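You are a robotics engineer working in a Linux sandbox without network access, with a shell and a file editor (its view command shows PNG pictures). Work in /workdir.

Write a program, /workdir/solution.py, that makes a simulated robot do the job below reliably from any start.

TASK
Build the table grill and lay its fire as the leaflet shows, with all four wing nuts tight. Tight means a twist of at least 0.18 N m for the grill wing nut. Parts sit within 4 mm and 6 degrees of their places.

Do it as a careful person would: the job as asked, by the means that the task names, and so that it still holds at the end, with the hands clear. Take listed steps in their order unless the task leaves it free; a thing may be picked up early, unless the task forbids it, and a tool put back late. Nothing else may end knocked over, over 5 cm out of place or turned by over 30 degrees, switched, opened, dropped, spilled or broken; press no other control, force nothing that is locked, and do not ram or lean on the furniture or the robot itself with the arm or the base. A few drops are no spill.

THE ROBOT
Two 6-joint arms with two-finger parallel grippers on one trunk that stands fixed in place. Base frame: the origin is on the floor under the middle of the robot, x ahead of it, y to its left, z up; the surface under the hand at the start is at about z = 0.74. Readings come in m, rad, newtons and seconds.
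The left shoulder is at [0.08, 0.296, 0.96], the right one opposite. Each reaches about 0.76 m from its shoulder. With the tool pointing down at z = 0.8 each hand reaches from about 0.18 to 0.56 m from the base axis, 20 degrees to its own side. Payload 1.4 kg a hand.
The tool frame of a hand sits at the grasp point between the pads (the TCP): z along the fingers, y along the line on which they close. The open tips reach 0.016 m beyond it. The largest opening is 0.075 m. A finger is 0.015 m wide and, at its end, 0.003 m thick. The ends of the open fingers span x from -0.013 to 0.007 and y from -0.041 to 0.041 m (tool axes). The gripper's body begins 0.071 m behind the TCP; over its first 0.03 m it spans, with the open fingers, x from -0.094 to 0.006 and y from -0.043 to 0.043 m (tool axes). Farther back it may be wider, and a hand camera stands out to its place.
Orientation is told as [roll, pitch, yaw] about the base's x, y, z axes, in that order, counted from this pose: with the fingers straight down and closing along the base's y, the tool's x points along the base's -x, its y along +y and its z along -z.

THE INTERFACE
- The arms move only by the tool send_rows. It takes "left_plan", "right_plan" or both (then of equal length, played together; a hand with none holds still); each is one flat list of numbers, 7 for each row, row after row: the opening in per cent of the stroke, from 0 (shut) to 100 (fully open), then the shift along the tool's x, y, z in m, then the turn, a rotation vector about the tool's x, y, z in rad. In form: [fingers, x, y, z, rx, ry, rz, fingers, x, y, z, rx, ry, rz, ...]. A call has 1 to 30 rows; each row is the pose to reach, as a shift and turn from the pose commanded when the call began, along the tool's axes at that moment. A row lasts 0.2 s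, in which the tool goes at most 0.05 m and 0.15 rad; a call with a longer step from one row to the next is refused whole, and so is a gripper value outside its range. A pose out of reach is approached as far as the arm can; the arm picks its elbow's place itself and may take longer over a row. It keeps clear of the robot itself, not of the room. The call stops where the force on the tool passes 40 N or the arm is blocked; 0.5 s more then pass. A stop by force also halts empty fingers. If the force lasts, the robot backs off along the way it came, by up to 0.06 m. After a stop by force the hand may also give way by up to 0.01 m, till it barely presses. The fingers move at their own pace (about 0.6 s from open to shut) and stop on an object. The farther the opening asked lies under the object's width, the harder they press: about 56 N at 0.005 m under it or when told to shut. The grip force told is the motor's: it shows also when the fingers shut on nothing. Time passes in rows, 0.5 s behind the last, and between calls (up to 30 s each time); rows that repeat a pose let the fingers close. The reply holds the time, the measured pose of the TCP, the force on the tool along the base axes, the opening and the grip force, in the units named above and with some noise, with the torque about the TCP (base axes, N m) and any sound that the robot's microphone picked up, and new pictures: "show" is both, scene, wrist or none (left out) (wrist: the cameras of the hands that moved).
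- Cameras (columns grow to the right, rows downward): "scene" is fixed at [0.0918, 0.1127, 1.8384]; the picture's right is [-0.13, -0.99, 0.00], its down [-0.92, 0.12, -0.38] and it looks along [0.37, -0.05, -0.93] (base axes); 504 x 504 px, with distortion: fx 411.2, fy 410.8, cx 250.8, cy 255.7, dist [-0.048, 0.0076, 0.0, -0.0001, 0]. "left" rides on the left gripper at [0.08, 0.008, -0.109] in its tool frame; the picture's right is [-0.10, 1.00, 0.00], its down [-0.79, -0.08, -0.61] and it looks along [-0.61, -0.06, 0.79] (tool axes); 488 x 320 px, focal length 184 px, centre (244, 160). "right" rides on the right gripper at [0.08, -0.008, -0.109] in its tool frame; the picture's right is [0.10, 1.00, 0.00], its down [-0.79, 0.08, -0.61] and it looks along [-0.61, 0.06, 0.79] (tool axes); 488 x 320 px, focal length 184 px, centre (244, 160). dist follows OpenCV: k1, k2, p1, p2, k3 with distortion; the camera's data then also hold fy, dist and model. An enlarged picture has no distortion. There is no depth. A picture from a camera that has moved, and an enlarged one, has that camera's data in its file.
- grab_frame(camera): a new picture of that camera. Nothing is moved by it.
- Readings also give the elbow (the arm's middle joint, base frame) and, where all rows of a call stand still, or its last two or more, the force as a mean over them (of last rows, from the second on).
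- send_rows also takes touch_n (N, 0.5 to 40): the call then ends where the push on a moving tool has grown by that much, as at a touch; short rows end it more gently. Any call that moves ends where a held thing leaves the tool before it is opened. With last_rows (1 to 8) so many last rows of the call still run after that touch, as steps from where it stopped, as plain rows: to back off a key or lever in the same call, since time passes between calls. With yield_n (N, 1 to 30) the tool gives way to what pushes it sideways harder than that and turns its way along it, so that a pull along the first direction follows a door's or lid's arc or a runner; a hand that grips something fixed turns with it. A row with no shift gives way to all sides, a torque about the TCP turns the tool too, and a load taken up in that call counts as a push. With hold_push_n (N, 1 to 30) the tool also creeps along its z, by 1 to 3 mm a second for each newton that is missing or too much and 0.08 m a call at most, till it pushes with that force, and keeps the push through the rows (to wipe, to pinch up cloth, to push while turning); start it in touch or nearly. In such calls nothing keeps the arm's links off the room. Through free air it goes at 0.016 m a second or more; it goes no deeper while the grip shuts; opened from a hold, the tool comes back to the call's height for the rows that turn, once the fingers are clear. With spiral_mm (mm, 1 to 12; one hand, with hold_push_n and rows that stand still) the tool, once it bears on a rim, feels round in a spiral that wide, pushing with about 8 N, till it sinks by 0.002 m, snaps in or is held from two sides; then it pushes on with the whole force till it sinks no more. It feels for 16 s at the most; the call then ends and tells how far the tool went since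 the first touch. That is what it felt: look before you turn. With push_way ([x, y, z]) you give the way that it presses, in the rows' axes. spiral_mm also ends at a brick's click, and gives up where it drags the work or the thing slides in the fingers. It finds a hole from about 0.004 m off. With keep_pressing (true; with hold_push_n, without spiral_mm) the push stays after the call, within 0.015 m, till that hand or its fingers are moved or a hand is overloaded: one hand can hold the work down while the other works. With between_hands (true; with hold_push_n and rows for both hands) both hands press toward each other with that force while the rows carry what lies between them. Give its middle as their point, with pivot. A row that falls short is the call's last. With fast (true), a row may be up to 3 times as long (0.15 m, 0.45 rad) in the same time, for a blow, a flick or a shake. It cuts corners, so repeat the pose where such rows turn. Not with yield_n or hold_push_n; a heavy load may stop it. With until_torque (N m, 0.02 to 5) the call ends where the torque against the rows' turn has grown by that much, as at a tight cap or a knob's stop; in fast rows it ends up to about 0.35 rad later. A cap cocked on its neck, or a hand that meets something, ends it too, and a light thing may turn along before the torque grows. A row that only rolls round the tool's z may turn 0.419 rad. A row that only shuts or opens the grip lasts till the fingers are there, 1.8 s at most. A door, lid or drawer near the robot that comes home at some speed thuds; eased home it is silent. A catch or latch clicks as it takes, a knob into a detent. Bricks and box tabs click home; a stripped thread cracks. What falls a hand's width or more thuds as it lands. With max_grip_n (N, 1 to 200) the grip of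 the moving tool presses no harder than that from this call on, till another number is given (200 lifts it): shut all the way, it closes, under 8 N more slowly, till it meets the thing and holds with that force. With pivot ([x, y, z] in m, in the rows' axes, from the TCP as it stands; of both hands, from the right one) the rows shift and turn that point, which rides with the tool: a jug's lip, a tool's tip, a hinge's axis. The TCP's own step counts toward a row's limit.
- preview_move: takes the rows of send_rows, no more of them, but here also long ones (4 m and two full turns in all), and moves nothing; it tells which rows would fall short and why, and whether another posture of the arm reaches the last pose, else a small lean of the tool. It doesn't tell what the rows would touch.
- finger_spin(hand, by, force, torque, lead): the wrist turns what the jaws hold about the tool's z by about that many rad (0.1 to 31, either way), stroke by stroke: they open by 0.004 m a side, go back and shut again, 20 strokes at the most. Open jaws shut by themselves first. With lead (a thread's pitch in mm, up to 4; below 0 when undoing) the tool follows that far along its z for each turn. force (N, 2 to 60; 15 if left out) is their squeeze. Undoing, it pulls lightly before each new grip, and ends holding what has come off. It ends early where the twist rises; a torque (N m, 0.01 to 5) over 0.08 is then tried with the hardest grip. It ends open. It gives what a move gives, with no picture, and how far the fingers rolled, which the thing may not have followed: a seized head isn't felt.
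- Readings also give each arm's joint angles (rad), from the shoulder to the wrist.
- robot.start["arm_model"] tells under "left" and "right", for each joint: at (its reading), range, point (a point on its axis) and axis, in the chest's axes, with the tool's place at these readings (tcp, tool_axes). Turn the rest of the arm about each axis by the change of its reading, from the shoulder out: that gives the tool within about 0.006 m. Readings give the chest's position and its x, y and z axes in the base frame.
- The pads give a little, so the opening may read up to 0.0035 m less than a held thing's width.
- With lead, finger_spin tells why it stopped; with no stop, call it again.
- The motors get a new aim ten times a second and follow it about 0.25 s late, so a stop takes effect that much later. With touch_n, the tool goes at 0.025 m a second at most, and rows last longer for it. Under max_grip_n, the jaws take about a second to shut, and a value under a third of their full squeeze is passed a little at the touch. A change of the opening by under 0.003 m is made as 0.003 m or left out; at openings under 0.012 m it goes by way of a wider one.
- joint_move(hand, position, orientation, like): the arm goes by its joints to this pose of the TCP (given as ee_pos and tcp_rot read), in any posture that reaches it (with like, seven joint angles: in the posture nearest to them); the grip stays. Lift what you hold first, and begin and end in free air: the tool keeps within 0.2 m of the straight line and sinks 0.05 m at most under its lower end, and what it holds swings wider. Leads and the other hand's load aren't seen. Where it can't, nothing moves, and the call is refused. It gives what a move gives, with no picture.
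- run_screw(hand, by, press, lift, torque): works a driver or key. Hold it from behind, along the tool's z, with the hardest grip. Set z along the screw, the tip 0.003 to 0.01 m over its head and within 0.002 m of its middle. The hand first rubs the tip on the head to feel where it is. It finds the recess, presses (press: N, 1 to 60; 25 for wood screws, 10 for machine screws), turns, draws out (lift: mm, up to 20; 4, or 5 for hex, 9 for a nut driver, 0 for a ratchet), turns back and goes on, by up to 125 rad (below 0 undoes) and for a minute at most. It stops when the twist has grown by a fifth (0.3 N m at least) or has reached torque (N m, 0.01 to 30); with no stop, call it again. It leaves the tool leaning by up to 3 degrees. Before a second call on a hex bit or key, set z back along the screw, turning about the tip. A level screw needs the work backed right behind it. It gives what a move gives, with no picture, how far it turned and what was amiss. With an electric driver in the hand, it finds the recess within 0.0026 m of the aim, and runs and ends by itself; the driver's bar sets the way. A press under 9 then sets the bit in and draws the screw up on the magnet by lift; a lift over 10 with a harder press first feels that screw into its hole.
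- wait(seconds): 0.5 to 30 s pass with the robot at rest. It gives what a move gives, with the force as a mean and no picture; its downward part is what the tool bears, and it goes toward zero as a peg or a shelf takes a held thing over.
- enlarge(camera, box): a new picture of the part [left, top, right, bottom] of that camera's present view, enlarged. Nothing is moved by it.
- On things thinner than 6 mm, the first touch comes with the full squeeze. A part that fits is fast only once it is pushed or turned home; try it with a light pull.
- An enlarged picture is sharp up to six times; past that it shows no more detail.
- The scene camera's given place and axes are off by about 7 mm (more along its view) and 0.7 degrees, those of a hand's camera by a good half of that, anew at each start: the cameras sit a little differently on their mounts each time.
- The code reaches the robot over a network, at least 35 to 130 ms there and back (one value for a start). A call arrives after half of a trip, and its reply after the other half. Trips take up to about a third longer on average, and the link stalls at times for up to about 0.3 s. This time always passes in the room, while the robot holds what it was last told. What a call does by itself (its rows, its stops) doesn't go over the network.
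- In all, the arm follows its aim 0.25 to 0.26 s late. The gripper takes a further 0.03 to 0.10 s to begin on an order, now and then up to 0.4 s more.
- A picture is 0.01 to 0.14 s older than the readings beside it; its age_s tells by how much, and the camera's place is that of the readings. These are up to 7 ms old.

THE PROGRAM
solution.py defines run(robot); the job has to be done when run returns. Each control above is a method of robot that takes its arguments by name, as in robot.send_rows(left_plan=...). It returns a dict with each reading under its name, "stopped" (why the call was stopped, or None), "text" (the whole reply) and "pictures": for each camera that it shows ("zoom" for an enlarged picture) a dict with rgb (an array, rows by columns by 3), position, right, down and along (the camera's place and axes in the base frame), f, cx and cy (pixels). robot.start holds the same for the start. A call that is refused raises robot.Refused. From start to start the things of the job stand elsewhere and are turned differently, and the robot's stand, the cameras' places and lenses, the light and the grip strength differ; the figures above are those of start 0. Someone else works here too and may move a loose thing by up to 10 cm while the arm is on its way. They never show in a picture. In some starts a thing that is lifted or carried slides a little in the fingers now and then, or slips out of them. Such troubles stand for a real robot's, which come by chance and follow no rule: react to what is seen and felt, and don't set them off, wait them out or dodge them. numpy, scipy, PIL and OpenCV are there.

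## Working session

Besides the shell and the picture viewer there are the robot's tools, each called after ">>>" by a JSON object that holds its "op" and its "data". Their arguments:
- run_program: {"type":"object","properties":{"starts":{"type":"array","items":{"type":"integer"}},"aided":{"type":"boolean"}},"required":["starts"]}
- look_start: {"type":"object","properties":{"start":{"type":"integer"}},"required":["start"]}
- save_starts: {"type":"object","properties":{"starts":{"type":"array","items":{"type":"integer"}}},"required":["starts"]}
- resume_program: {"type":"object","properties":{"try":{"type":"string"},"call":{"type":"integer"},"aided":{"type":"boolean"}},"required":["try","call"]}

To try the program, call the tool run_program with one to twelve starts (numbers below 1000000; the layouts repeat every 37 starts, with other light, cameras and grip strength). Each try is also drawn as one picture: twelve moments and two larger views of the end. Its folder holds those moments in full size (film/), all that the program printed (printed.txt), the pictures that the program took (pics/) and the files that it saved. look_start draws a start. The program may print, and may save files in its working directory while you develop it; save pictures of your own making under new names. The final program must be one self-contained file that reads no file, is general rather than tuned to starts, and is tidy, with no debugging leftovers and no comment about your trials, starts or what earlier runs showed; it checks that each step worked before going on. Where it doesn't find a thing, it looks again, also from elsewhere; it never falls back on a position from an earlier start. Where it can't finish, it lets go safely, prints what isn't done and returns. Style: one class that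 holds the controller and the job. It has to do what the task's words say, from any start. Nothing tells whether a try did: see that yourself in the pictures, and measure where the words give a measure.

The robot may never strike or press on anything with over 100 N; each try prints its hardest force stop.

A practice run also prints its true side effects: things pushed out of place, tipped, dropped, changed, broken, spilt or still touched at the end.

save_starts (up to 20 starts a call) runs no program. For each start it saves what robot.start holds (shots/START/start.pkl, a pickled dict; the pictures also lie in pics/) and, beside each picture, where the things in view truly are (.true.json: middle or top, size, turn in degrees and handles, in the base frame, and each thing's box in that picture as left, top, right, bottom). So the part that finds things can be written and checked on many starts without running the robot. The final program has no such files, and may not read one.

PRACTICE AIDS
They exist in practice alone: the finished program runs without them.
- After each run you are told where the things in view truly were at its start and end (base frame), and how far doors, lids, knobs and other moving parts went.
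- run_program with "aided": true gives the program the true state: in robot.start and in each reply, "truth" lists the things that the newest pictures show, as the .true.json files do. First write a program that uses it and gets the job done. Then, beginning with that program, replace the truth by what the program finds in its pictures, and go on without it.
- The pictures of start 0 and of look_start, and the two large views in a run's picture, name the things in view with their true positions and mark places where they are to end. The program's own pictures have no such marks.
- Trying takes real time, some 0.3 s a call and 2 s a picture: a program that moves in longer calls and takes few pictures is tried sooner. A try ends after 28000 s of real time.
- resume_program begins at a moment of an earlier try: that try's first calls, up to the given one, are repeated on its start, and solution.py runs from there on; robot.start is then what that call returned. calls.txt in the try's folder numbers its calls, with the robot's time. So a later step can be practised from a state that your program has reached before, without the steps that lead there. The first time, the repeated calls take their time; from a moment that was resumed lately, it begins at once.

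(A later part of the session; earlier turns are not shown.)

```bash
cd /workdir && wc src/*.py && cat src/8_work.py
```

```text
   190   1007   7398 src/1_geometry.py
   128   1377   8625 src/2_parts.py
   303   2174  16321 src/3_vision.py
   178   1302   8807 src/4_arm.py
   401   2403  21348 src/5_job.py
   171   1108   9825 src/6_find.py
   192   1415  11627 src/7_plan.py
   485   2818  25025 src/8_work.py
   135    565   8927 src/dev_base.py
     5     19    321 src/dev_cal.py
     4     23    677 src/dev_show.py
    23     69   1623 src/dev_x1.py
    23     68    916 src/dev_x10.py
    19     64   1334 src/dev_x2.py
     3     10    168 src/dev_x3.py
    20     58    978 src/dev_x4.py
    18     47   1065 src/dev_x5.py
    15     78    899 src/dev_x6.py
    27     93   1585 src/dev_x7.py
     3      8    102 src/dev_x8.py
    12     42    752 src/dev_x9.py
  2355  14748 128323 total
    # ------------------------------------------------------------ taking and setting

    def approach(self, plan, heights=(0.022, 0.0)):
        """Bring the fingers to a part by these heights, looking at it on the way."""
        arm, part = plan.arm, plan.part
        planned = self.where(part)
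        arm.opening = plan.opening
        self.tried.append((arm, planned @ plan.take))
        self.travel(arm, raised(planned @ plan.take, heights[0] + HOVER / 2))
        for height in (*heights, None):
            stand = part.parent if part.parent is not self.plate else None
            view = self.picture_of(arm.camera, self.corners(part, stand or part), 0.01 + (height or 0))
            if part.parent:
                self.measure(view, part.parent, least=0.45, wide=True)
            if self.measure(view, part, wide=True).score < SEEN:
                self.forget(part)
                raise RuntimeError(f"the {part.kind} is not where it was")
            if norm(self.corners(part) - apply(planned, part.body.box)).max() > 0.016 and height:
                raise RuntimeError(f"the {part.kind} lies elsewhere than planned")
            if height is not None:
                tool = raised(self.where(part) @ plan.take, height)
                self.move(arm, tool)
            if height:
                self.settle(arm, tool, JAWS, 0.003, 0.3)

    def close_in(self, arm, tool, within):
        """Bring the open fingers, which are round a part, exactly to their pose."""
        self.settle(arm, tool, JAWS, within, tries=3)
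        self.settle(arm, tool, JAWS, 0.003, tries=3)
        if self.miss(arm, tool) > 0.004:
            raise RuntimeError(f"the {arm.name} hand does not get into place")

    def grasp(self, plan, squeeze):
        arm, part = plan.arm, plan.part
        self.close_in(arm, self.where(part) @ plan.take, 0.0014)
        actual = inv(self.where(arm.tool)) @ self.where(part)
        self.set_fingers(arm, 0, max_grip_n=squeeze)
        wedge = 0.03 * norm(rotvec(inv(plan.take) @ plan.hold))
        if not max(plan.width - 0.0045, 0.0008) < arm.width < plan.width + wedge + 0.003:
            self.unsettle(part, arm.camera)
            raise RuntimeError(f"the fingers missed the {part.kind}")
        # The pads centre the part and square it up; along them it stays where it was.
        slide = unstep(pose(-PAD) @ actual @ plan.hold @ pose(PAD)) * (1, 0, 1, 0, 1, 0)
        place = pose(PAD) @ step(slide) @ pose(-PAD) @ inv(plan.hold)
        self.put(part, arm.tool, place, spread_of((1.2, 0.6, 1), (40, 60, 25)), inv(place) @ pose(PAD))
        arm.held, arm.plan, arm.empty_bias = part, plan, arm.bias

    def draw_up(self, arm, level, forces):
        """Draw the held part up its stand, with one of these forces after the other, till the tool is at a level."""
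        start = self.where(arm.tool)
        for force in forces:
            self.move(arm, raised(start, level - start[2, 3]), 0.25, learn=0, force=force)
            if self.where(arm.tool)[2, 3] > level - 0.001:
                return
        raise RuntimeError(f"the {arm.held.kind} sticks in its stand")

    def take(self, plan):
        """Grip a part and lift it.

        One that is taken aslant from a stand would jam there, so it is held lightly and pressed upright till it is
        nearly out.
        """
        arm, part, squeeze = plan.arm, plan.part, KINDS[plan.part.kind].squeeze
        stood = part.parent not in (None, self.plate)
        across = self.where(part)[:3, 1] * np.sign((plan.take - plan.hold)[1, 2].round(3))
        lightly = stood and across.any()
        self.approach(plan)
        self.grasp(plan, 15 if lightly else squeeze)
        part.seat, level = None, self.where(arm.tool)[2, 3]
        if lightly:
            upright = across * min(0.18 * self.reply[f"{arm.name}_grip_force"], 4)
            self.draw_up(arm, level + 0.015, [UP * 0.4 * n + upright * (1 + 0.4 * np.sin(2 * n)) for n in range(20)])
            self.drive(arm, [arm.joints.q], learn=0)
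            self.set_fingers(arm, 0, max_grip_n=squeeze)
        if stood:
            self.draw_up(arm, level + 0.025, [UP * (1 + 1.5 * n) + across * 0.5 * n * (n % 2) for n in range(14)])
        self.withdraw(arm, 0.02 if stood else HOVER, learn=0.8)
        self.see_held(self.picture_of(arm.camera, self.corners(part)), part)

    def see_held(self, view, part):
        """Measure a part in the fingers, in which it may have swung round. Gives the score."""
        score = self.measure(view, part, wide=True).score
        if score < 0.45:
            places = [pose(PAD, (0, swing, 0)) @ pose(-PAD) @ part.place for swing in np.arange(-5, 6) * 0.25]
            score = self.best_of(view, part, places, spread_of(2, 60)).score
        return score

    def drag(self, plan):
        """Draw a part over the table with the shut fingers pressing on its top."""
        arm, part = plan.arm, plan.part
        self.approach(plan, (0.006,))
        start, before = self.where(arm.tool), part.place
        tool, way = raised(self.where(part) @ plan.take, -0.003), plan.shift / norm(plan.shift)
        for share in (0, 0.4, 1):
            self.move(arm, tool, 0.15, learn=0, force=-UP * PRESS * share)
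        for share in (0.25, 0.45, 0.65):
            if (pose(plan.shift) @ tool - self.where(arm.tool))[:3, 3] @ way > 0.008:
                self.move(arm, pose(plan.shift) @ tool, 0.15, learn=0, force=(way * share - UP) * PRESS)
        self.drive(arm, [arm.joints.q], learn=0)
        part.place = flat(*(self.where(arm.tool) - start)[:2, 3], 0) @ part.place
        self.doubt(part, spread_of((6, 6, 0), (0, 0, 120)), pose(turn=part.place[:3, :3].T))
        self.withdraw(arm, 0.03)
        if self.look(arm.camera, part, 0.03).score < SEEN:
            self.forget(part)
        self.scan(part.place[:3, 3], [part.kind])
        if (part.place - before)[:3, 3] @ way < 0.25 * norm(plan.shift):
            raise RuntimeError(f"the {part.kind} does not follow the fingers")

    def withdraw(self, arm, height=0.04, learn=0.3):
        tool = self.where(arm.tool)
        self.move(arm, self.lifted(arm, tool, tool[2, 3] + height), 0.35, learn=learn)

    def steer(self, arm, seat, shift):
        """The tool's pose at which the held part has this shift from its seat."""
        return pose(shift) @ self.goal(arm.held.kind, seat) @ inv(arm.held.place)

    def sight(self, arm, seat):
        """Measure the held part and what it is to meet in one view. Tells whether the grill was seen."""
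        part = arm.held
        view = self.picture_of(arm.camera, self.corners(part, self.plate))
        score = self.see_held(view, part)
        seen = self.measure(view, self.plate, least=0.45, wide=True).score > 0.45
        for guide in self.guides(part.kind, seat):
            self.measure(view, guide)
        # The shield's own hand sees it only on edge.
        for camera in (self.arms[arm.side > 0].camera, self.scene) if part.kind == "shield" else ():
            view = self.picture_of(camera, self.corners(part, self.plate), 0.015, zoom=5)
            if self.measure(view, self.plate, least=0.45, wide=True).score > 0.45 and self.see_held(view, part) > SEEN:
                return seen
        if score < 0.4:
            raise RuntimeError(f"the {part.kind} is not seen in the fingers")
        return seen

    def offset(self, arm, seat):
        """The held part's step from its seat, in the axes of the room."""
        goal, actual = self.goal(arm.held.kind, seat), self.where(arm.held)
        return np.r_[(actual - goal)[:3, 3], rotvec(actual @ inv(goal))]

    def hover(self, plan, shift):
        """Line the held part up at this shift from its seat."""
        arm, part = plan.arm, plan.part
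        foot = apply(part.place, part.body.box[:4])
        self.move(arm, self.steer(arm, plan.seat, shift), speed=0.3)
        for _ in range(2):
            self.sight(arm, plan.seat)
            if self.settle(arm, self.steer(arm, plan.seat, shift), foot, KINDS[part.kind].play * MM, 0.3, 3):
                break

    def lower(self, plan, shift, speed=0.1):
        """Lower the held part toward this shift from its seat. Gives the step from the seat that is then seen."""
        self.move(plan.arm, self.steer(plan.arm, plan.seat, shift), speed, learn=0)
        swing = plan.part.body.high[:2].max() * np.array([60, 350, 60])  # a long part gives way where it lands
        self.doubt(plan.part, spread_of((0.2, 0, 0.2), swing), inv(plan.part.place) @ pose(PAD))
        self.sight(plan.arm, plan.seat)
        return self.offset(plan.arm, plan.seat)

    def enter(self, plan):
        """Bring the held part into what guides it; each try that lands on the rim teaches the next its aim."""
        this = KINDS[plan.part.kind]
        lead = touch = this.lead * MM
        aside, foot = np.zeros(2), this.body.box[:4]
        for attempt in range(10):
            self.hover(plan, (*aside, touch + 0.004 + 0.02 * this.body.high[0]))
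            offset = self.lower(plan, (*aside, touch - this.push * MM))
            off = apply(inv(self.goal(plan.part.kind, plan.seat)) @ self.where(plan.part), foot) - foot
            lined_up = abs(off[:, :2]).max() < this.play * MM
            if off[:, 2].max() < lead - 0.0022 or lined_up and off[:, 2].min() < lead - 0.003:
                return offset
            touch = np.clip(offset[2], lead, lead + 0.004)
            dither = 0.0002 * min(attempt, 4) * np.array([np.cos(2.4 * attempt), np.sin(2.4 * attempt)])
            aside = np.clip(aside - 0.6 * (offset[:2] - dither), -0.003, 0.003)
        raise RuntimeError(f"the {plan.part.kind} does not go in")

    def set_in(self, plan):
        """Carry the held part to its seat and set it down there."""
        arm, name = plan.arm, plan.part.kind
        self.travel(arm, self.steer(arm, plan.seat, UP * (KINDS[name].lead * MM + 0.02)))
        if not self.sight(arm, plan.seat):
            self.find_plate()
            raise RuntimeError("the grill is not where it was")
        offset, rest = self.enter(plan), THREAD if name == "nut" else 0
        if offset[2] > rest + 0.02:
            offset = self.lower(plan, UP * (rest + 0.008), 0.2)
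        for depth, over in ((0.002, 0.0015), (0.007, 0.0015), (0.014, 0.002), (0.025, 0.003)):
            if offset[2] > rest + over and norm(offset[:2]) < 0.0035:
                offset = self.lower(plan, UP * (rest - depth), 0.12)
        if abs(offset[2] - rest) > 0.003 or norm(offset[:2]) > 0.0035:
            raise RuntimeError(f"the {name} does not go home")

    def let_go(self, arm, parent):
        """End any push and open the fingers; the part is then thought to stay on this parent where it is."""
        part = arm.held
        self.put(part, parent, inv(self.where(parent)) @ self.where(part), spread_of(1.2, (15, 15, 30)))
        arm.held, arm.bias = None, arm.empty_bias
        self.drive(arm, [arm.joints.q], learn=0)
        self.set_fingers(arm, arm.plan.release)

    def set_down(self, arm, spot):
        """Put the held part down at this pose."""
        part = arm.held
        self.travel(arm, raised(spot @ inv(part.place), 0.025))
        self.look(arm.camera, part)
        self.move(arm, raised(spot @ inv(part.place), -0.005), speed=0.15, learn=0)
        self.let_go(arm, None)
        place = flat(*part.place[:2, 3], spot[2, 3], yaw_of(part.place))
        self.put(part, None, place, spread_of((3, 3, 0.2), (2, 2, 50)))
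        self.withdraw(arm)

    def put_aside(self, arm):
        """Set the held part down on the free spot that its grip reaches best."""
        part, cloud = arm.held, self.cloud(arm.held)
        spots = [turn for spot in islice(self.free_spots(part), 100) for turn in turns_of(part.kind, spot)]
        for part.place in (part.place, inv(arm.plan.hold)):
            tools = np.reshape(spots, (-1, 4, 4)) @ inv(part.place)
            costs = self.strain(arm, tools, 0.025)
            for i in np.argsort(costs)[:300]:
                if costs[i] < np.inf and hand_clearance(tools[i], arm.plan.release, cloud) > 0.001:
                    return self.set_down(arm, spots[i])
        raise RuntimeError(f"there is no room to set the {part.kind} down")

    def leave(self, plan):
        """Let go of a part on its seat, and see that it sits there."""
        arm, part = plan.arm, plan.part
        self.let_go(arm, self.plate)
        part.seat, part.turned, part.tight = plan.seat, 0.0, False
        part.place = flat(*part.place[:2, 3], plan.seat[2, 3] + THREAD * (part.kind == "nut"), yaw_of(part.place))
        self.withdraw(arm)
        if not self.sitting(arm, [part]):
            self.inspect([part])

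    def sitting(self, arm, parts):
        """Those of these parts that a hand's camera clearly sees on their seats."""
        view = self.picture_of(arm.camera, self.corners(*parts, self.plate))
        self.measure(view, self.plate, least=0.45, wide=True)
        for part in parts:
            part.score = self.measure(view, part, wide=True).score
        return [part for part in parts if part.score > 0.62 and not self.astray(part)]

    def astray(self, part):
        """Whether a part is farther from its seat than it may be, with a margin for the error of seeing."""
        off = inv(self.goal(part.kind, part.seat)) @ self.where(part)
        centre, turn = part.body.box.mean(0), rotvec(off) * (1, 1, part.kind not in ("nut", "lighter"))
        shift = apply(off, centre) - centre
        if part.kind == "nut":
            shift[2] = max(shift[2] - THREAD, 0)
        return norm(shift) > 0.0032 or norm(turn) > 0.085

    def inspect(self, parts):
        """Look at seated parts from above; one that is off its seat, or gone, counts as loose again."""
        for distance in (0.22, 0.27):
            arm = parts and self.visit(self.corners(*parts).mean(0), distance)
            if arm:
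                good = self.sitting(arm, parts)
                parts = [part for part in parts if part not in good]
        for part in parts:
            if part.score < 0.45:
                self.forget(part)
            elif self.astray(part):
                part.seat = None
            else:
                continue
            raise RuntimeError(f"the {part.kind} does not sit in its place")

    # ------------------------------------------------------------ the wing nuts

    def widest_stroke(self, nut):
        """The arm, the tilt and the first and last yaw with which a hand can turn a nut farthest."""
        centre, cloud, choices = apply(self.where(nut), NUT_GRIP), self.cloud(nut), []
        cloud = cloud[cloud[:, 2] > centre[2] - 0.008]
        for arm in self.arms:
            yaws = np.arctan2(*(centre - arm.foot[:3, 3])[1::-1]) + np.arange(2.4, -2.4, -0.1)
            for tilt in np.arange(0, 0.7, 0.11):
                tools = np.array([tool_pose(centre, yaw, tilt) @ pose(-PAD) for yaw in yaws])
                reached = (leeway(self.posture(arm, tools)) > 0.04) & (leeway(self.posture(arm, raised(tools, 0.02))) > 0)
                free = [fits and hand_clearance(tool, 0.046, cloud) > 0.004 for fits, tool in zip(reached, tools)]
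                for first, last in np.flatnonzero(np.diff([False, *free, False])).reshape(-1, 2):
                    span = yaws[first] - yaws[last - 1]
                    spare = max(span - 3.5, 0) / 2
                    choices.append((min(span, 3.5) - tilt, arm, tilt, yaws[first] - spare, yaws[last - 1] + spare))
        if not choices:
            raise RuntimeError("a wing nut cannot be reached")
        return max(choices, key=lambda choice: choice[0])[1:]

    def twist(self, arm, nut, tilt, first, last, lift=0.0, speed=1.0, **options):
        """Turn the tool about a nut's stud from one yaw to another."""
        centre = apply(self.where(nut), NUT_GRIP) + UP * lift
        tools = [tool_pose(centre, yaw, tilt) @ pose(-PAD) for yaw in np.linspace(first, last, 25)[1:]]
        return self.drive(arm, self.posture(arm, np.array(tools)), speed, learn=0, **options)

    def hand_yaw(self, arm, near):
        T = self.where(arm.tool)
        return near + wrap(np.arctan2(-T[0, 1], T[1, 1]) - near)

    def find_wings(self, arm, nut):
        """See how a nut stands on its stud."""
        view = self.picture_of(arm.camera, self.corners(nut), 0.045)
        self.measure(view, self.plate, least=0.45)
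        self.put(nut, self.plate, flat(*nut.place[:3, 3], yaw_of(nut.place)), spread_of(0.8, (10, 10, 80)))
        if self.measure(view, nut).score < 0.6:
            places = [nut.place @ flat(0, 0, 0, turn) for turn in np.arange(8) * PI / 8]
            if self.best_of(view, nut, places, spread_of(1.5, (0, 0, 120))).score < SEEN:
                self.withdraw(arm, 0.025)
                self.inspect([nut])
                raise RuntimeError("a wing nut was lost from sight")

    def stroke(self, arm, nut, tilt, first, last):
        """Turn the gripped nut on. Tells whether it has come tight."""
        quick = nut.turned + first - last < TURNS - 2
        stopped = self.twist(arm, nut, tilt, first, last, -0.001, 2.8 if quick else 0.8, fast=quick, until_torque=0.22)
        for _ in range(8 if stopped else 0):
            yaw = self.hand_yaw(arm, (first + last) / 2)
            if yaw < last + 0.05:
                break
            self.twist(arm, nut, tilt, yaw, yaw - 0.12, speed=0.4)
            if self.reply[f"{arm.name}_ft_torque"][2] > TIGHT:
                return True
        return False

    def tighten(self, nut):
        """Turn a nut down its thread, stroke by stroke, till it bears the twist."""
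        arm, tilt, top, bottom = self.widest_stroke(nut)
        yaw = None
        for _ in range(70):
            # The pads take the hub or the wings' tips, whichever lets the stroke begin sooner.
            wings = yaw_of(self.where(nut))
            quarters = np.floor((top + 0.2 - wings) / (PI / 2))
            first = min(wings + quarters * PI / 2, top)
            last = max(bottom, first - PI if top - first < 0.5 else top - 0.15 - PI)
            arm.opening = 0.048
            if yaw is None:
                self.travel(arm, raised(tool_pose(apply(self.where(nut), NUT_GRIP), first, tilt) @ pose(-PAD), 0.02))
            else:
                self.twist(arm, nut, tilt, yaw, first, 0.003, 2.8, fast=True)
            self.find_wings(arm, nut)
            grip = tool_pose(apply(self.where(nut), NUT_GRIP), first, tilt) @ pose(-PAD)
            if yaw is None:
                self.settle(arm, raised(grip, 0.02), JAWS, 0.003, 0.3)
            self.move(arm, grip, speed=0.4)
            self.close_in(arm, grip, 0.0024 if nut.turned else 0.0014)
            self.set_fingers(arm, 0, max_grip_n=200)
            first = self.hand_yaw(arm, first)
            tight = self.stroke(arm, nut, tilt, first, last)
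            yaw = self.hand_yaw(arm, (first + last) / 2)
            nut.turned += first - yaw
            nut.place = nut.place @ flat(0, 0, (yaw - first) / (2 * PI) * MM, yaw - first)
            arm.opening = 0.048
            self.drive(arm, [arm.joints.q], learn=0)
            if tight:
                self.withdraw(arm, 0.025)
                self.find_wings(arm, nut)
                if nut.place[2, 3] < nut.seat[2, 3] + 0.002:
                    nut.tight = True
                    return
                yaw = None
        raise RuntimeError("a wing nut does not come tight")

    # ------------------------------------------------------------ the job

    def prepare(self):
        """Find the things and learn the errors of the arms and the cameras."""
        self.survey(list(self.missing()))
        self.search(["plate"], sweeps=2)
        if not self.plate:
            raise RuntimeError("the foot plate is not found")
        for arm in self.arms:
            self.calibrate(arm)
        for stand in self.all("leg stand") + self.all("shield stand"):
            self.scan(stand.place[:2, 3], list(self.missing()))
        self.search(list(self.missing()))

    def find_pockets(self, bowl):
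        """See from near by on which side the bowl has its pockets."""
        arm = self.visit(self.where(bowl)[:3, 3], 0.25) or self.visit(self.where(bowl)[:3, 3], 0.32)
        view = self.picture_of(arm.camera if arm else self.scene, self.corners(bowl), 0.03)
        self.measure(view, bowl, wide=True)
        if self.best_of(view, bowl, [bowl.place, bowl.place @ flat(0, 0, 0, PI)], np.zeros(6)).score < SEEN:
            self.forget(bowl)
            raise RuntimeError("the bowl is not where it was")

    def give_up_on(self, name):
        """Forget the loose parts of a kind, to find them anew."""
        for part in self.loose(name):
            self.forget(part)
        raise RuntimeError(f"no grip brings the {name} to its place")

    def mount(self, plan):
        """Take a part and put it in its place, trying anew from above if it does not go in."""
        self.take(plan)
        for left in range(6 if plan.part.kind == "shield" else 2)[::-1]:
            try:
                self.set_in(plan)
                break
            except RuntimeError:
                if not (left and plan.arm.held):
                    raise
                self.withdraw(plan.arm, KINDS[plan.part.kind].lead * MM + 0.01)
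        self.leave(plan)

    def shift_on(self, name):
        """Bring a loose part to its place or, where no grip does that well, to one from where it goes better."""
        if name == "bowl":
            self.find_pockets(self.loose(name)[0])
        plan = self.plan_step(name)
        relay = self.plan_relay(name, plan)
        handy = any(way.cost < 14 - 6 * self.where(way.part)[2, 2] + 3 * self.drags for way in (plan, relay) if way)
        hard = [part for part in self.loose(name) if part.parent is None and not handy]
        drag = next(filter(None, map(self.plan_drag, hard)), None)
        if drag:
            self.drags += 1
            self.drag(drag)
        elif relay:
            self.take(relay)
            self.set_down(relay.arm, relay.spot)
        elif plan:
            self.mount(plan)
            self.drags = 0
        else:
            self.give_up_on(name)

    def advance(self, name):
        """Do the next piece of work in the step for a kind of part. Tells whether the step is done."""
        seated = [part for part in self.all(name) if part.seat is not None]
        slack = [part for part in seated if name == "nut" and not part.tight]
        if slack:
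            self.tighten(slack[0])
        elif len(seated) == len(KINDS[name].seats):
            self.inspect(self.all("log") + seated if name == "lighter" else [])
            return True
        elif not self.loose(name):
            self.search([other for other in self.missing() if other.startswith(name)], True, 2)
            if not self.loose(name):
                raise RuntimeError(f"the {name} is not found")
        else:
            self.shift_on(name)
            self.tried = []
        return False

    def recover(self):
        """After a trouble: free the hands, lift them clear, and look for what has gone astray."""
        for arm in self.arms:
            if arm.held:
                self.withdraw(arm, 0.02)
                self.put_aside(arm)
            elif not arm.parked:
                self.set_fingers(arm, max(arm.opening, arm.width + 0.01))
                self.withdraw(arm, 0.03)
        self.search(list(self.missing()), True, sweeps=0)

    def build(self):
        """Work through the leaflet. Gives the steps that are not done."""
        left, troubles, troubled, ready = ORDER, 0, False, False
        for _ in range(150):
            try:
                if troubled:
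                    self.recover()
                troubled = False
                if not ready:
                    self.prepare()
                    ready = True
                # A step whose part has left its seat again is taken up anew.
                undone = [name for name in ORDER if name in left or self.loose(name) or name in self.missing()]
                if self.advance(undone[0]):
                    left, troubles = undone[1:], 0
            except (RuntimeError, ValueError, self.robot.Refused) as trouble:
                print(f"Trouble: {trouble}")
                troubles, troubled = troubles + 1, True
            if not left or troubles > 12:
                break
        return left

    def finish(self):
        """Set down what a hand may still hold, and take both hands clear."""
        for arm, action in product(self.arms, (self.put_aside, self.park)):
            try:
                if arm.held or action == self.park:
                    action(arm)
            except (RuntimeError, ValueError, self.robot.Refused) as trouble:
                print(f"Trouble: {trouble}")


def run(robot):
    builder = GrillBuilder(robot)
    left = builder.build()
    builder.finish()
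    print(f"Not done: {', '.join(left)}." if left else "The grill is built and its fire is laid.")
```

```bash
cd /workdir && cat src/5_job.py src/6_find.py
```

```text
# ---------------------------------------------------------------- the controller and the job

class GrillBuilder:
    """Keeps the estimate of robot and parts, moves the arms and carries out the leaflet's steps.

    A frame has a parent (none for the room), a place in it, and a slice of the filter's covariance.
    """

    def __init__(self, robot):
        self.robot = robot
        self.frames, self.things, self.cov = [], [], np.zeros((0, 0))
        self.plate, self.reply, self.drags = None, robot.start, 0
        self.sites, self.clues, self.phantoms, self.tried = [], [], [], []
        self.scene = self.add_frame("scene", None, told_pose(robot.start["pictures"]["scene"]), spread_of(7, 12))
        self.arms = [self.add_arm(name, side) for name, side in (("left", 1), ("right", -1))]
        self.add_thing("trunk", None, np.eye(4), spread_of(0.1, 0.1))

    # ------------------------------------------------------------ the estimate

    def add_frame(self, name, parent, place, spread, **more):
        first = len(self.cov)
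        self.cov = block_diag(self.cov, np.diag(np.square(spread)))
        self.frames.append(Bag(at=slice(first, len(self.cov)), name=name, parent=parent, place=place, **more))
        return self.frames[-1]

    def add_thing(self, name, parent, place, spread):
        self.things.append(self.add_frame(f"{name} {len(self.frames)}", parent, place, spread, kind=name,
                                          body=KINDS[name].body, seat=None, turned=0.0, tight=False))
        return self.things[-1]

    def add_arm(self, name, side):
        start = self.robot.start
        foot = pose(np.add(start["chest position"], start["arm_model"][name]["point"][0]))
        told = self.told_tool(start, name)
        mount = inv(told) @ told_pose(start["pictures"][name])
        q = joints_for(inv(foot) @ told)
        base = self.add_frame(f"{name} base", None, foot, spread_of(3, 10))
        joints = self.add_frame(f"{name} joints", base, None, JOINT_ERRORS.ravel(), q=q, errors=np.zeros((4, 6)))
        tool = self.add_frame(f"{name} tool", joints, np.eye(4), spread_of(5, 35))
        camera = self.add_frame(name, tool, mount, spread_of((3, 3, 6), 6))
        return Bag(name=name, side=side, foot=foot, mount=mount, base=base, joints=joints, tool=tool, camera=camera,
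                   aim=None, bias=np.zeros(6), friction=FRICTION, opening=STROKE, width=start[f"{name}_grip_width"],
                   held=None, plan=None, empty_bias=None, parked=False)

    @staticmethod
    def told_tool(reply, name):
        return pose(reply[f"{name}_ee_pos"], Rotation.from_euler("xyz", reply[f"{name}_tcp_rot"]).as_matrix()) @ DOWN

    def where(self, frame):
        """A frame's pose in the room."""
        if frame is None:
            return np.eye(4)
        if frame.place is None:
            return self.where(frame.parent) @ chain(frame.q + self.joint_error(frame))[0]
        return self.where(frame.parent) @ frame.place

    @staticmethod
    def joint_error(joints):
        return (joints.errors * error_weights(joints.q)).sum(0)

    def influence(self, frame):
        """How each of the filter's errors moves a frame, as a step of the room."""
        if frame is None:
            return np.zeros((6, len(self.cov)))
        moves = self.influence(frame.parent)
        if frame.place is None:
            _, points, axes = chain(frame.q + self.joint_error(frame))
            turns = carry(self.where(frame.parent)) @ np.c_[np.cross(points, axes), axes].T
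            moves[:, frame.at] = np.hstack([turns * weights for weights in error_weights(frame.q)])
        else:
            moves[:, frame.at] = carry(self.where(frame))
        return moves

    def correct(self, change):
        for frame in self.frames:
            if frame.place is None:
                frame.errors = frame.errors + change[frame.at].reshape(4, 6)
            else:
                frame.place = frame.place @ step(change[frame.at])

    def doubt(self, frame, spread, about=np.eye(4)):
        """Add uncertainty to a frame, given at a pose in its own axes."""
        moves = carry(about) * spread
        self.cov[frame.at, frame.at] += moves @ moves.T

    def put(self, frame, parent, place, spread, about=np.eye(4)):
        """Start the estimate of a frame anew."""
        frame.parent, frame.place = parent, place
        self.cov[frame.at] = self.cov[:, frame.at] = 0
        self.doubt(frame, spread, about)

    def note_posture(self, arm, told):
        """Take a new reading of the tool; the passing joint errors fade with the way that was gone."""
        joints = arm.joints
        q = joints_for(inv(arm.foot) @ told)
        if np.isnan(q).any():
            return
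        keep = np.repeat(np.exp(-abs(q - joints.q).sum() / np.array([np.inf, np.inf, 1.0, 0.006])), 6)
        joints.q, joints.errors = q, joints.errors * keep.reshape(4, 6)
        self.cov[joints.at] *= keep[:, None]
        self.cov[:, joints.at] *= keep
        self.cov[joints.at, joints.at] += np.diag(JOINT_ERRORS.ravel() ** 2 * (1 - keep ** 2))

    # ------------------------------------------------------------ seeing

    def picture(self, camera, box, zoom):
        """A view of a box of a camera's picture, pieced together from enlargements."""
        size = np.array(self.robot.start["pictures"][camera.name]["rgb"].shape[1::-1])
        low, high = np.clip(box, 0, size)
        tile = np.ceil(size / np.clip((size / np.maximum(high - low, 1)).min(), zoom, 5.9))
        spare = np.maximum(tile - (high - low), 0) / 2
        first, last = np.clip([low - spare, high + spare - tile], 0, size - tile)
        counts = np.ceil((last - first - 4).clip(0) / (tile - 6)).astype(int) + 1
        tiles = [self.robot.enlarge(camera=camera.name, box=[int(n) for n in (u, v, u + tile[0], v + tile[1])])
                 ["pictures"]["zoom"] for u in np.linspace(first[0], last[0], counts[0])
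                 for v in np.linspace(first[1], last[1], counts[1])]
        view = view_of(tiles)
        view.camera = camera
        for arm in self.arms:
            if camera is arm.camera:
                self.note_posture(arm, view.told @ inv(arm.mount))
        return view

    def picture_of(self, camera, points, margin=0.008, zoom=1.9):
        """A view that holds these points of the room as far as the camera sees them."""
        lens = self.robot.start["pictures"][camera.name]
        seen = apply(inv(self.where(camera)), points)
        pixels = project(Bag(f=lens["f"], centre=np.array([lens["cx"], lens["cy"]])), seen)
        border = margin * lens["f"] / max(seen[:, 2].mean(), 0.1) + 2
        low, high = pixels.min(0) - border, pixels.max(0) + border
        if camera is not self.scene:
            high[1] = min(high[1], 240)
        return self.picture(camera, (low, high), zoom)

    def screens(self, camera, without=()):
        """What may stand in a camera's way: the things and the hands."""
        back = inv(self.where(camera))
        found = [(thing.body, back @ self.where(thing), 0.0003) for thing in self.things if thing not in without]
        for arm in self.arms:
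            tool = back @ self.where(arm.tool)
            if arm.tool not in without:
                found += [(body, tool @ place, 0.001) for body, place in zip(FINGERS, finger_places(arm.width))]
                found.append((HOUSING if camera is arm.camera else PALM, tool, 0.002))
            if camera is not arm.camera and not arm.parked:
                _, points, axes = chain(arm.joints.q)
                for start, end in zip(points[1:3], points[2:4]):
                    along = (end - start) / norm(end - start)
                    limb = pose(start, np.c_[along, axes[1], np.cross(along, axes[1])])
                    found.append((LIMB, back @ arm.foot @ limb, 0))
        return found

    def group(self, thing):
        """A thing with all that rides on it."""
        return [thing] + [other for other in self.things if other.parent is thing]

    def fit(self, view, frame, items, screens):
        """Fit items to a view, within what the estimate allows for their frame."""
        eye, T = self.where(view.camera), self.where(frame)
        moves = carry(inv(T)) @ (self.influence(frame) - self.influence(view.camera))
        corners = np.vstack([apply(place, body.box) for body, place in items])
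        ray = np.r_[corners.mean(0) - apply(inv(T), eye[:3, 3]), 0, 0, 0]
        size = norm(np.ptp(corners, axis=0))
        # The models are good to a tenth of a millimetre or two, which tells the more on the distance.
        blur = 0.0002 + 0.0003 * norm(ray)
        noise = np.diag(np.r_[[blur] * 3, [blur / size] * 3] ** 2) + np.outer(ray, ray) * (blur / size) ** 2
        if frame in self.all("shield") and frame.parent is view.camera.parent:  # seen on edge
            noise += np.diag(spread_of((10, 0, 10), (0, 200, 0)) ** 2)
        spread = np.linalg.cholesky(moves @ self.cov @ moves.T + noise)
        fit = align(view, items, inv(eye) @ T, spread, screens)
        fit.gain = self.cov @ moves.T @ np.linalg.inv(spread).T
        fit.step = spread @ fit.moved
        return fit

    def measure(self, view, frame, items=None, least=SEEN, wide=False):
        """Update the estimate by a frame's fit in a view. Gives the fit; its score is under least if it failed.

        With wide, a doubtful fit is tried again as if the thing had shifted and the arm erred more than is usual.
        """
        members = [frame] if items else self.group(frame)
        items = items or [(part.body, np.eye(4) if part is frame else part.place) for part in members]
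        screens = self.screens(view.camera, members)
        fit = self.fit(view, frame, items, screens)
        if wide and fit.score < 0.7:
            before = self.cov.copy()
            self.unsettle(frame, view.camera)
            second = self.fit(view, frame, items, screens)
            if second.score > max(fit.score + 0.07, least) and len(second.points) > 0.6 * len(fit.points):
                fit = second
            else:
                self.cov = before
        # After a long step the fit is repeated, since the filter is linear only over short ones.
        if fit.score >= least and (norm(fit.step[:3]) > 0.004 or norm(fit.step[3:]) > 0.03):
            self.correct(fit.gain @ fit.moved)
            fit = self.fit(view, frame, items, self.screens(view.camera, members))
        if fit.score >= least:
            self.correct(fit.gain @ fit.moved)
            self.cov -= fit.gain @ (np.eye(6) - np.linalg.inv(fit.information)) @ fit.gain.T
        return fit

    def unsettle(self, thing, camera):
        """Allow for a thing's having slid in the fingers or on its support, and for an unusual error of the arm."""
        for arm in self.arms:
            if thing is arm.held:
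                return self.doubt(thing, spread_of((3, 1, 3), (50, 100, 50)), inv(thing.place) @ pose(PAD))
        spread = spread_of(2, 50) if thing.parent else spread_of((3, 3, 0.2), (2, 2, 40))
        self.doubt(thing, spread, pose(turn=self.where(thing)[:3, :3].T))
        for arm in self.arms:
            if camera is arm.camera:
                slow = arm.joints.at.start + np.arange(12, 18)
                self.cov[slow, slow] += 0.008 ** 2

    def corners(self, *things):
        return np.vstack([apply(self.where(thing), thing.body.box) for thing in things])

    def look(self, camera, thing, margin=0.008):
        """Picture a thing and measure it. Gives the fit."""
        return self.measure(self.picture_of(camera, self.corners(thing), margin), thing, wide=True)

    # ------------------------------------------------------------ moving

    def call(self, control, **arguments):
        reply = self.reply = getattr(self.robot, control)(**arguments)
        for arm in self.arms:
            self.note_posture(arm, self.told_tool(reply, arm.name))
            arm.width = reply[f"{arm.name}_grip_width"]
        for arm in self.arms:
            if arm.held and (arm.width < 0.0007 or "left the tool" in (reply["stopped"] or "")):
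                arm.aim, part = None, arm.held
                self.forget(part)
                raise RuntimeError(f"the {part.kind} slipped out of the fingers")
        return reply

    def posture(self, arm, tool):
        """The joint readings at which the tool truly has this pose, or these poses."""
        q = joints_for(inv(self.where(arm.base)) @ tool @ inv(arm.tool.place), 0.008)
        return q - self.joint_error(arm.joints)

    def tools_at(self, arm, postures):
        base, error = self.where(arm.base), self.joint_error(arm.joints)
        return np.array([base @ chain(q + error)[0] @ arm.tool.place for q in postures])

    def anchor(self, arm):
        """Give the arm its aim outright, since rows count from a command that may have drifted from it.

        After a stop, the aim is where the arm stands.
        """
        if arm.aim is None:
            arm.aim = np.clip(arm.joints.q + arm.bias, *LIMITS)
        T = arm.foot @ chain(arm.aim)[0] @ DOWN
        with suppress(self.robot.Refused):
            self.call("joint_move", hand=arm.name, position=T[:3, 3].tolist(),
                      orientation=Rotation.from_matrix(T[:3, :3]).as_euler("xyz").tolist())

    def send(self, arm, aims, **options):
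        """Send one row for each of these aims of the joints. Gives the reason if the robot stopped them."""
        if arm.aim is None:
            self.anchor(arm)
        scale = 3 if options.get("fast") else 1
        path, aims = [arm.aim], np.clip(aims, LIMITS[0] + 0.01, LIMITS[1] - 0.01)
        for aim, length in zip(aims, row_lengths([arm.aim, *aims], 0.047 * scale, 0.143 * scale)):
            path += list(np.linspace(path[-1], aim, int(length) + 2)[1:])
        for first in range(0, len(path) - 1, 30):
            start = inv(chain(path[first])[0])
            rows = [(100 * arm.opening / STROKE, *unstep(start @ chain(q)[0])) for q in path[first + 1:][:30]]
            reply = self.call("send_rows", **{f"{arm.name}_plan": np.ravel(rows).tolist()}, **options)
            if reply["stopped"] or "out of reach" in reply["text"]:
                arm.aim = None
                return reply["stopped"] or "out of reach"
        arm.aim = path[-1]
        return None

    def drive(self, arm, postures, speed=1.0, learn=0.3, force=(0, 0, 0), **options):
        """Follow a path of postures; each moving joint is aimed ahead by what its friction holds it back."""
        if arm.aim is None:
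            self.anchor(arm)
        arm.parked = False
        start = trail = arm.joints.q
        aims, play = [], 0.0012
        for q in paced([start, *postures], speed):
            trail = np.clip(trail, q - play, q + play)
            aims.append(q + arm.bias + arm.friction * (q - trail) / play + bearing(q, force))
        stopped = self.send(arm, aims, **options)
        if not stopped:
            miss = np.where(abs(q - start) > 0.01, q - arm.joints.q, 0).clip(-0.05 * learn, 0.05 * learn)
< truncated lines 285-307 >
...       back = inv(self.where(arm.base))
        here = apply(back @ self.where(arm.tool), points)
        weights = np.array([1, 1, upward]) / np.sqrt(len(points))
        miss = ((apply(back @ tool, points) - here) * weights).ravel()
        levers = np.array([(np.cross(axis, here - pivot) * weights).ravel() for pivot, axis in zip(pivots, axes)]).T
        choices = []
        for joints in (np.arange(1, 64)[:, None] >> np.arange(6)) & 1:
            used = levers * joints
            change = np.linalg.solve(used.T @ used + 0.01 ** 2 * np.eye(6), used.T @ miss)
            choices.append((norm(miss - used @ change) ** 2 + ((used * LANDING) ** 2).sum() / 2, change))
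        return self.drive(arm, [arm.joints.q + min(choices, key=lambda choice: choice[0])[1]])

    def miss(self, arm, tool, points=JAWS, upward=1.0):
        """How far points of the tool's frame are at most from where that pose has them."""
        return norm((apply(tool, points) - apply(self.where(arm.tool), points)) * (1, 1, upward)).max()

    def settle(self, arm, tool, points, within, upward=1.0, tries=5):
        """Nudge till no point is farther than this from its place. Tells whether that was so from the first."""
        for done in range(tries):
            miss = self.miss(arm, tool, points, upward)
            if miss < within:
                return done == 0
            if done == 1 and miss > 0.003:
                self.anchor(arm)
            self.nudge(arm, tool, points, upward)
        return False

    def set_fingers(self, arm, opening, **options):
        arm.opening = float(np.clip(opening, 0, STROKE))
        if arm.aim is None:
            self.anchor(arm)
        return self.send(arm, [arm.aim], **options)

    def cloud(self, *without):
        """Points on the known things."""
        return np.vstack([apply(self.where(thing), thing.body.cloud) for thing in self.things if thing not in without])

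    def hazards(self, arm):
        """Points that a travelling hand keeps clear of; it stays high while a tall thing is not yet found."""
        ceiling = np.mgrid[0.42:0.75:0.01, -0.3:0.5:0.01, 0.835:0.84:0.01].reshape(3, -1).T
        found = self.all("leg stand") and self.all("shield stand")
        return self.cloud(arm.held) if found else np.r_[self.cloud(arm.held), ceiling]

    def lifted(self, arm, tool, level):
        """The tool raised to a level, and drawn toward the arm's foot if it cannot get there otherwise."""
        top = raised(tool, max(level - tool[2, 3], 0))
        inward = (arm.foot - tool)[:3, 3] * (1, 1, 0)
        for pull in np.arange(0, 0.16, 0.015):
            for lean in (0, 0.15, 0.3):
                turn = pose(turn=lean * np.cross(UP, inward) / norm(inward))
                near = pose(top[:3, 3] + pull * inward / norm(inward), (turn @ top)[:3, :3])
                if leeway(self.posture(arm, near)) > 0.02:
                    return near
        return tool

    def route(self, arm, goal, room=0.02):
        """The lowest way through free air to a posture."""
        ends = self.tools_at(arm, [arm.joints.q, goal])
        cloud = self.hazards(arm)
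        load = arm.held and (arm.held.body, arm.held.place)
        width, routes = max(arm.width, arm.opening), []
        for level in (TABLE, *(ends[:, 2, 3].min() + np.arange(0.02, 0.2, 0.025))):
            tops = [self.lifted(arm, end, level) for end in ends]
            path = [arm.joints.q, *self.straight(arm, tops[0], ends[0]), *self.straight(arm, tops[1], ends[1])[::-1]]
            path = np.array([*path, goal])
            path = fine(path[leeway(path) > -0.05], 0.05)
            tools = self.tools_at(arm, path)
            rooms = np.array([hand_clearance(tool, width, cloud, load, room) for tool in tools])
            away = [norm((tools - end)[:, :2, 3]) for end in ends]
            needs = np.minimum(min(rooms[0], 0.005) + 0.4 * away[0], min(rooms[-1], 0.005) + 0.4 * away[1])
            routes.append(((rooms - needs.clip(None, room)).min(), path))
            if routes[-1][0] > -0.002:
                break
        spare, path = max(routes, key=lambda route: route[0])
        if spare < -0.8 * room:
            raise RuntimeError(f"the {arm.name} arm has no free way")
        return path[1:]

    def travel(self, arm, tool):
        """Take the tool through free air to a pose, with the other arm out of the way."""
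        self.park(*(other for other in self.arms if other is not arm))
        goal = self.posture(arm, tool)
        if leeway(goal) < -0.01:
            raise RuntimeError(f"the {arm.name} arm cannot reach its aim")
        stopped = self.drive(arm, self.route(arm, goal))
        if stopped:
            raise RuntimeError(f"the {arm.name} arm was stopped on its way: {stopped}")
        self.anchor(arm)

    def park(self, *arms):
        """Swing arms aside, with their cameras turned to the table."""
        for arm in arms:
            if not arm.parked:
                aside = np.array([1.5 * arm.side, 0.2, 0.15, -0.35, -0.55 * arm.side, -1.9 * arm.side])
                arm.parked = not self.drive(arm, self.route(arm, aside))
    # ------------------------------------------------------------ finding the things

    def all(self, name):
        return [thing for thing in self.things if thing.kind == name]

    def missing(self):
        """How many things of each kind are not known at present, the big ones first."""
        names = "plate, leaflet, bowl, rack, grate, pan, shield stand, leg stand, handle, log, nut, lighter".split(", ")
        names += [KINDS[stand].load[0] for stand in ("leg stand", "shield stand") if self.all(stand)]
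        counts = {name: len(getattr(KINDS[name], "seats", [0])) - len(self.all(name)) for name in names}
        return {name: count for name, count in counts.items() if count > 0}

    def forget(self, thing):
        """Give up a thing that is not where it was thought to be; the search begins there."""
        stand = thing.parent in self.all(f"{thing.kind} stand") and thing.parent
        if stand and len(self.group(stand)) > len(self.all(thing.kind)):
            thing = stand
        if thing.parent is None:
            self.phantoms.append(thing)
        self.clues.insert(0, self.where(thing)[:2, 3])
        self.things = [other for other in self.things if other is not thing and other.parent is not thing]
        for arm in self.arms:
            if arm.held is thing:
                arm.held, arm.bias = None, arm.empty_bias

    def distance(self, point):
        """How far a point is from the nearer arm's foot."""
        return min(norm(point[:2] - arm.foot[:2, 3]) for arm in self.arms)

    def adopt(self, view, name, place, rest):
        """Enter a thing that a view shows at this place, with its load if it is a stand."""
        upright = place @ inv(rest)
        thing = self.add_thing(name, None, flat(*upright[:2, 3], TABLE, yaw_of(upright)) @ rest, np.zeros(6))
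        self.doubt(thing, spread_of((12, 12, 0.2), (2, 2, 60)), inv(rest))
        if KINDS[name].load:
            load, _, places = KINDS[name].load
            for spot in places:
                self.add_thing(load, thing, pose(np.array(spot) * MM), spread_of((0.6, 0.6, 0.2), (10, 10, 20)))
        self.measure(view, thing, least=0.2)
        self.sites.append(upright[:2, 3])
        if name == "plate":
            self.plate = thing

    def gather(self, view, names, least, area=WORK_AREA, fallen=False):
        """Enter those missing things of these kinds that a view shows; with fallen, however they lie."""
        for name in [name for name in self.missing() if name in names]:
            eye, screens, found = self.where(view.camera), self.screens(view.camera), []
            for rest in rests_of(name) if fallen and name in ORDER else [np.eye(4)]:
                for merit, place in recognise(view, eye, name, screens, area, rest, 2 * self.missing().get(name, 0) + 4):
                    errors = sum(norm((old.place - place)[:2, 3]) < 0.025 for old in self.phantoms if old.kind == name)
                    found.append((merit - 0.12 * errors, place, rest))
            for merit, place, rest in sorted(found, key=lambda find: -find[0]):
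                body = KINDS[name].body
                if merit > least and name in self.missing():
                    near = self.distance(place[:3, 3]) < 0.7 + body.high[:2].max()
                    free = clearance(body, apply(inv(place), self.cloud())) > -0.005
                    shown = exposure(view, name, inv(eye) @ place, self.screens(view.camera))
                    if near and free and merit * shown > least:
                        self.adopt(view, name, place, rest)

    def survey(self, names, fallen=False):
        """Look for things with the scene camera."""
        self.park(*self.arms)
        lens = self.robot.start["pictures"]["scene"]
        corners = np.vstack([block(*WORK_AREA.T, (TABLE, TABLE + 0.05)), (0.85, 0, 1.0)])
        self.gather(self.picture_of(self.scene, corners, zoom=2.9 * 411 / lens["f"]), names, 0.55, fallen=fallen)

    def viewpoints(self, arm, target, distance):
        """Tool poses from which the hand's camera sees a point past the fingers, with their costs, the best first."""
        heading = np.arctan2(*(target - arm.foot[:3, 3])[1::-1])
        sighted = arm.mount[:3, 3] + distance * np.array([-0.29, 0, 0.957])
        tools = np.array([tool_pose(target, heading + yaw, tilt) @ pose(-sighted)
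                          for yaw in np.arange(-1.75, 1.8, 0.25) for tilt in np.arange(-0.3, 0.8, 0.15)])
        room = leeway(self.posture(arm, tools))
        slant = np.arccos((((tools @ arm.mount)[:, 2, 3] - target[2]) / distance).clip(-1, 1))
        costs = slant ** 2 + 3 * (0.25 - room).clip(0)
        cloud = self.hazards(arm)
        load = arm.held and (arm.held.body, arm.held.place)
        return ((costs[i], tools[i]) for i in np.argsort(costs)[:120]
                if room[i] > 0.05 and hand_clearance(tools[i], STROKE, cloud, load, 0.04) > 0.03)

    def visit(self, target, distance):
        """Bring the free hand's camera that is best placed for it over a point. Gives its arm, if one gets there."""
        choices = [(*found, arm) for arm in self.arms if not arm.held
                   for found in islice(self.viewpoints(arm, target, distance), 1)]
        if not choices:
            return None
        _, tool, arm = min(choices, key=lambda choice: choice[0])
        arm.opening = STROKE
        self.travel(arm, tool)
        return arm

    def scan(self, spot, names=(), least=0.6, fallen=False):
        """Check the things round a spot of the table with a hand's camera, and look for missing ones there."""
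        arm = self.visit(np.r_[spot[:2], TABLE], 0.32)
        if not arm:
            return
        view = self.picture(arm.camera, ((0, 0), (488, 300)), 1.9)
        near = [thing for thing in self.things if thing.parent is None and thing.kind not in ("trunk", "leaflet")
                and norm(thing.place[:2, 3] - spot[:2]) < 0.2]
        for thing in near:
            fit = self.measure(view, thing, least=0.55, wide=True)
            shown = exposure(view, thing.kind, fit.T, self.screens(view.camera, self.group(thing)))
            if fit.score < 0.42 and shown == 1 and thing is not self.plate:
                self.forget(thing)
                names = [*names, thing.kind]
        self.gather(view, set(names) & {"leaflet"}, least)
        self.gather(view, names, least, np.clip(spot[:2] + np.array([[-0.22], [0.22]]), *WORK_AREA), fallen)

    def search(self, names, fallen=False, sweeps=1):
        """Look for the missing things of these kinds: where they were, from above, then all over the table."""
        def done():
            return not set(names) & set(self.missing())

        clues = self.clues[:2]
        for spot in clues:
            if not done():
                self.scan(spot, names, 0.6, fallen)
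        if clues and not done():
            self.survey(names, fallen)
        for least, shift in [(0.6, (0, 0)), (0.47, (0.05, 0.1))][:sweeps]:
            spots = [*clues, *SWEEP] + np.array(shift)
            for spot in spots[np.argsort(norm(spots - clues[0]))] if clues else spots:
                if not done():
                    self.scan(spot, names, least, fallen)
        self.clues = []

    def find_plate(self):
        """Find the foot plate again, with all that stands on it, after it has been shifted."""
        place = self.where(self.plate)
        arm = self.visit(place[:3, 3], 0.32)
        view = self.picture_of(arm.camera if arm else self.scene, self.corners(self.plate), 0.12)
        screens = self.screens(view.camera, self.group(self.plate))
        area = place[:2, 3] + np.array([[-0.13], [0.13]])
        spots = [spot for _, spot in recognise(view, self.where(view.camera), "plate", screens, area)]
        for spot in [*spots, place]:
            yaw = yaw_of(place) + wrap(yaw_of(spot) - yaw_of(place), PI)
            self.put(self.plate, None, flat(*spot[:2, 3], TABLE, yaw), spread_of((5, 5, 0.2), (2, 2, 40)))
            if self.measure(view, self.plate, least=0.55).score > 0.55:
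                return
        raise RuntimeError("the foot plate is not found again")

    def calibrate(self, arm):
        """Learn where the fingers are in the camera's view, then the arm's errors from views of the foot plate."""
        self.travel(arm, tool_pose((0.3, 0.33 * arm.side, 0.89), 0, -0.25))
        for opening in (STROKE, 0.025, 0.05):
            self.set_fingers(arm, opening)
            view = self.picture(arm.camera, ((164, 105), (324, 210)), 3)
            view.faint = 0.14
            self.measure(view, arm.tool, list(zip(FINGER_TIPS, finger_places(arm.width))), 0.3)
        done = []
        for distance in (0.30, 0.25, 0.22):
            tools = [tool for _, tool in islice(self.viewpoints(arm, self.where(self.plate)[:3, 3], distance), 40)]
            if tools:
                done.append(max(tools, key=lambda tool: min([norm(rotvec(inv(tool) @ t)) for t in done], default=0)))
                self.travel(arm, done[-1])
                if self.look(arm.camera, self.plate, margin=0.05 / len(done)).score < SEEN:
                    self.find_plate()

    def best_of(self, view, thing, places, spread):
        """Measure a thing from that one of these places from which it fits a view best; if none does, it stays."""
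        before, fits = (thing.place, self.cov.copy()), []
        self.doubt(thing, spread)
        for thing.place in places:
            fits.append(self.fit(view, thing, [(thing.body, np.eye(4))], self.screens(view.camera, [thing])))
        most = max(len(fit.points) for fit in fits)
        thing.place = places[np.argmax([fit.score * min(len(fit.points), 0.5 * most) for fit in fits])]
        fit = self.measure(view, thing)
        if fit.score < SEEN:
            thing.place, self.cov = before
        return fit
```

```bash
cd /workdir && ls runs | tail -6; for s in 6 23 10; do echo == $s; tail -3 runs/052_start$s/printed.txt | cut -c1-200; grep -E "RESULT" runs/052_start$s/log.txt | tail -3 | cut -c1-200; done; ls runs/052_start6
```

```text
052_start10
052_start17
052_start18
052_start23
052_start5
052_start6
== 6
Trouble: the log does not go in
Trouble: the log does not go in
2423 2380s RESULT [ 1.6 -2.1  0.6 -2.2 -0.   2.4] 
2475 2423s RESULT [ 0.8 -0.5  0.2  4.3 -0.5  3.5] 
2560 2505s RESULT [ 2.2 -0.1  0.2 -2.9  0.1  1.2] 
== 23
Trouble: the leg does not go home
Trouble: the handle does not go in
1971 1956s RESULT [-0.3  0.7  0.3 -0.3  2.2  4.7] 
2005 2001s RESULT [ 0.7  0.7 -0.6 -1.  -9.6  5.3] 
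2071 2048s RESULT [-0.9 -0.1 -0.2  5.7  3.3  2.9] 
== 10
Trouble: the left arm cannot reach its aim
Trouble: the grill is not where it was
Trouble: the lighter does not go home
2193 2272s RESULT [ 0.4  2.3  1.8 -0.2  3.9  2.2] 
2240 2310s RESULT [-0.5 -2.1  0.4 -4.8 -5.4  0.6] 
2315 2358s RESULT [ -1.5  -1.2   0.  -13.7   0.1  -1.4] 
calls.log
calls.txt
ck
film
film.png
log.txt
o
pics
printed.txt
solution.py
```

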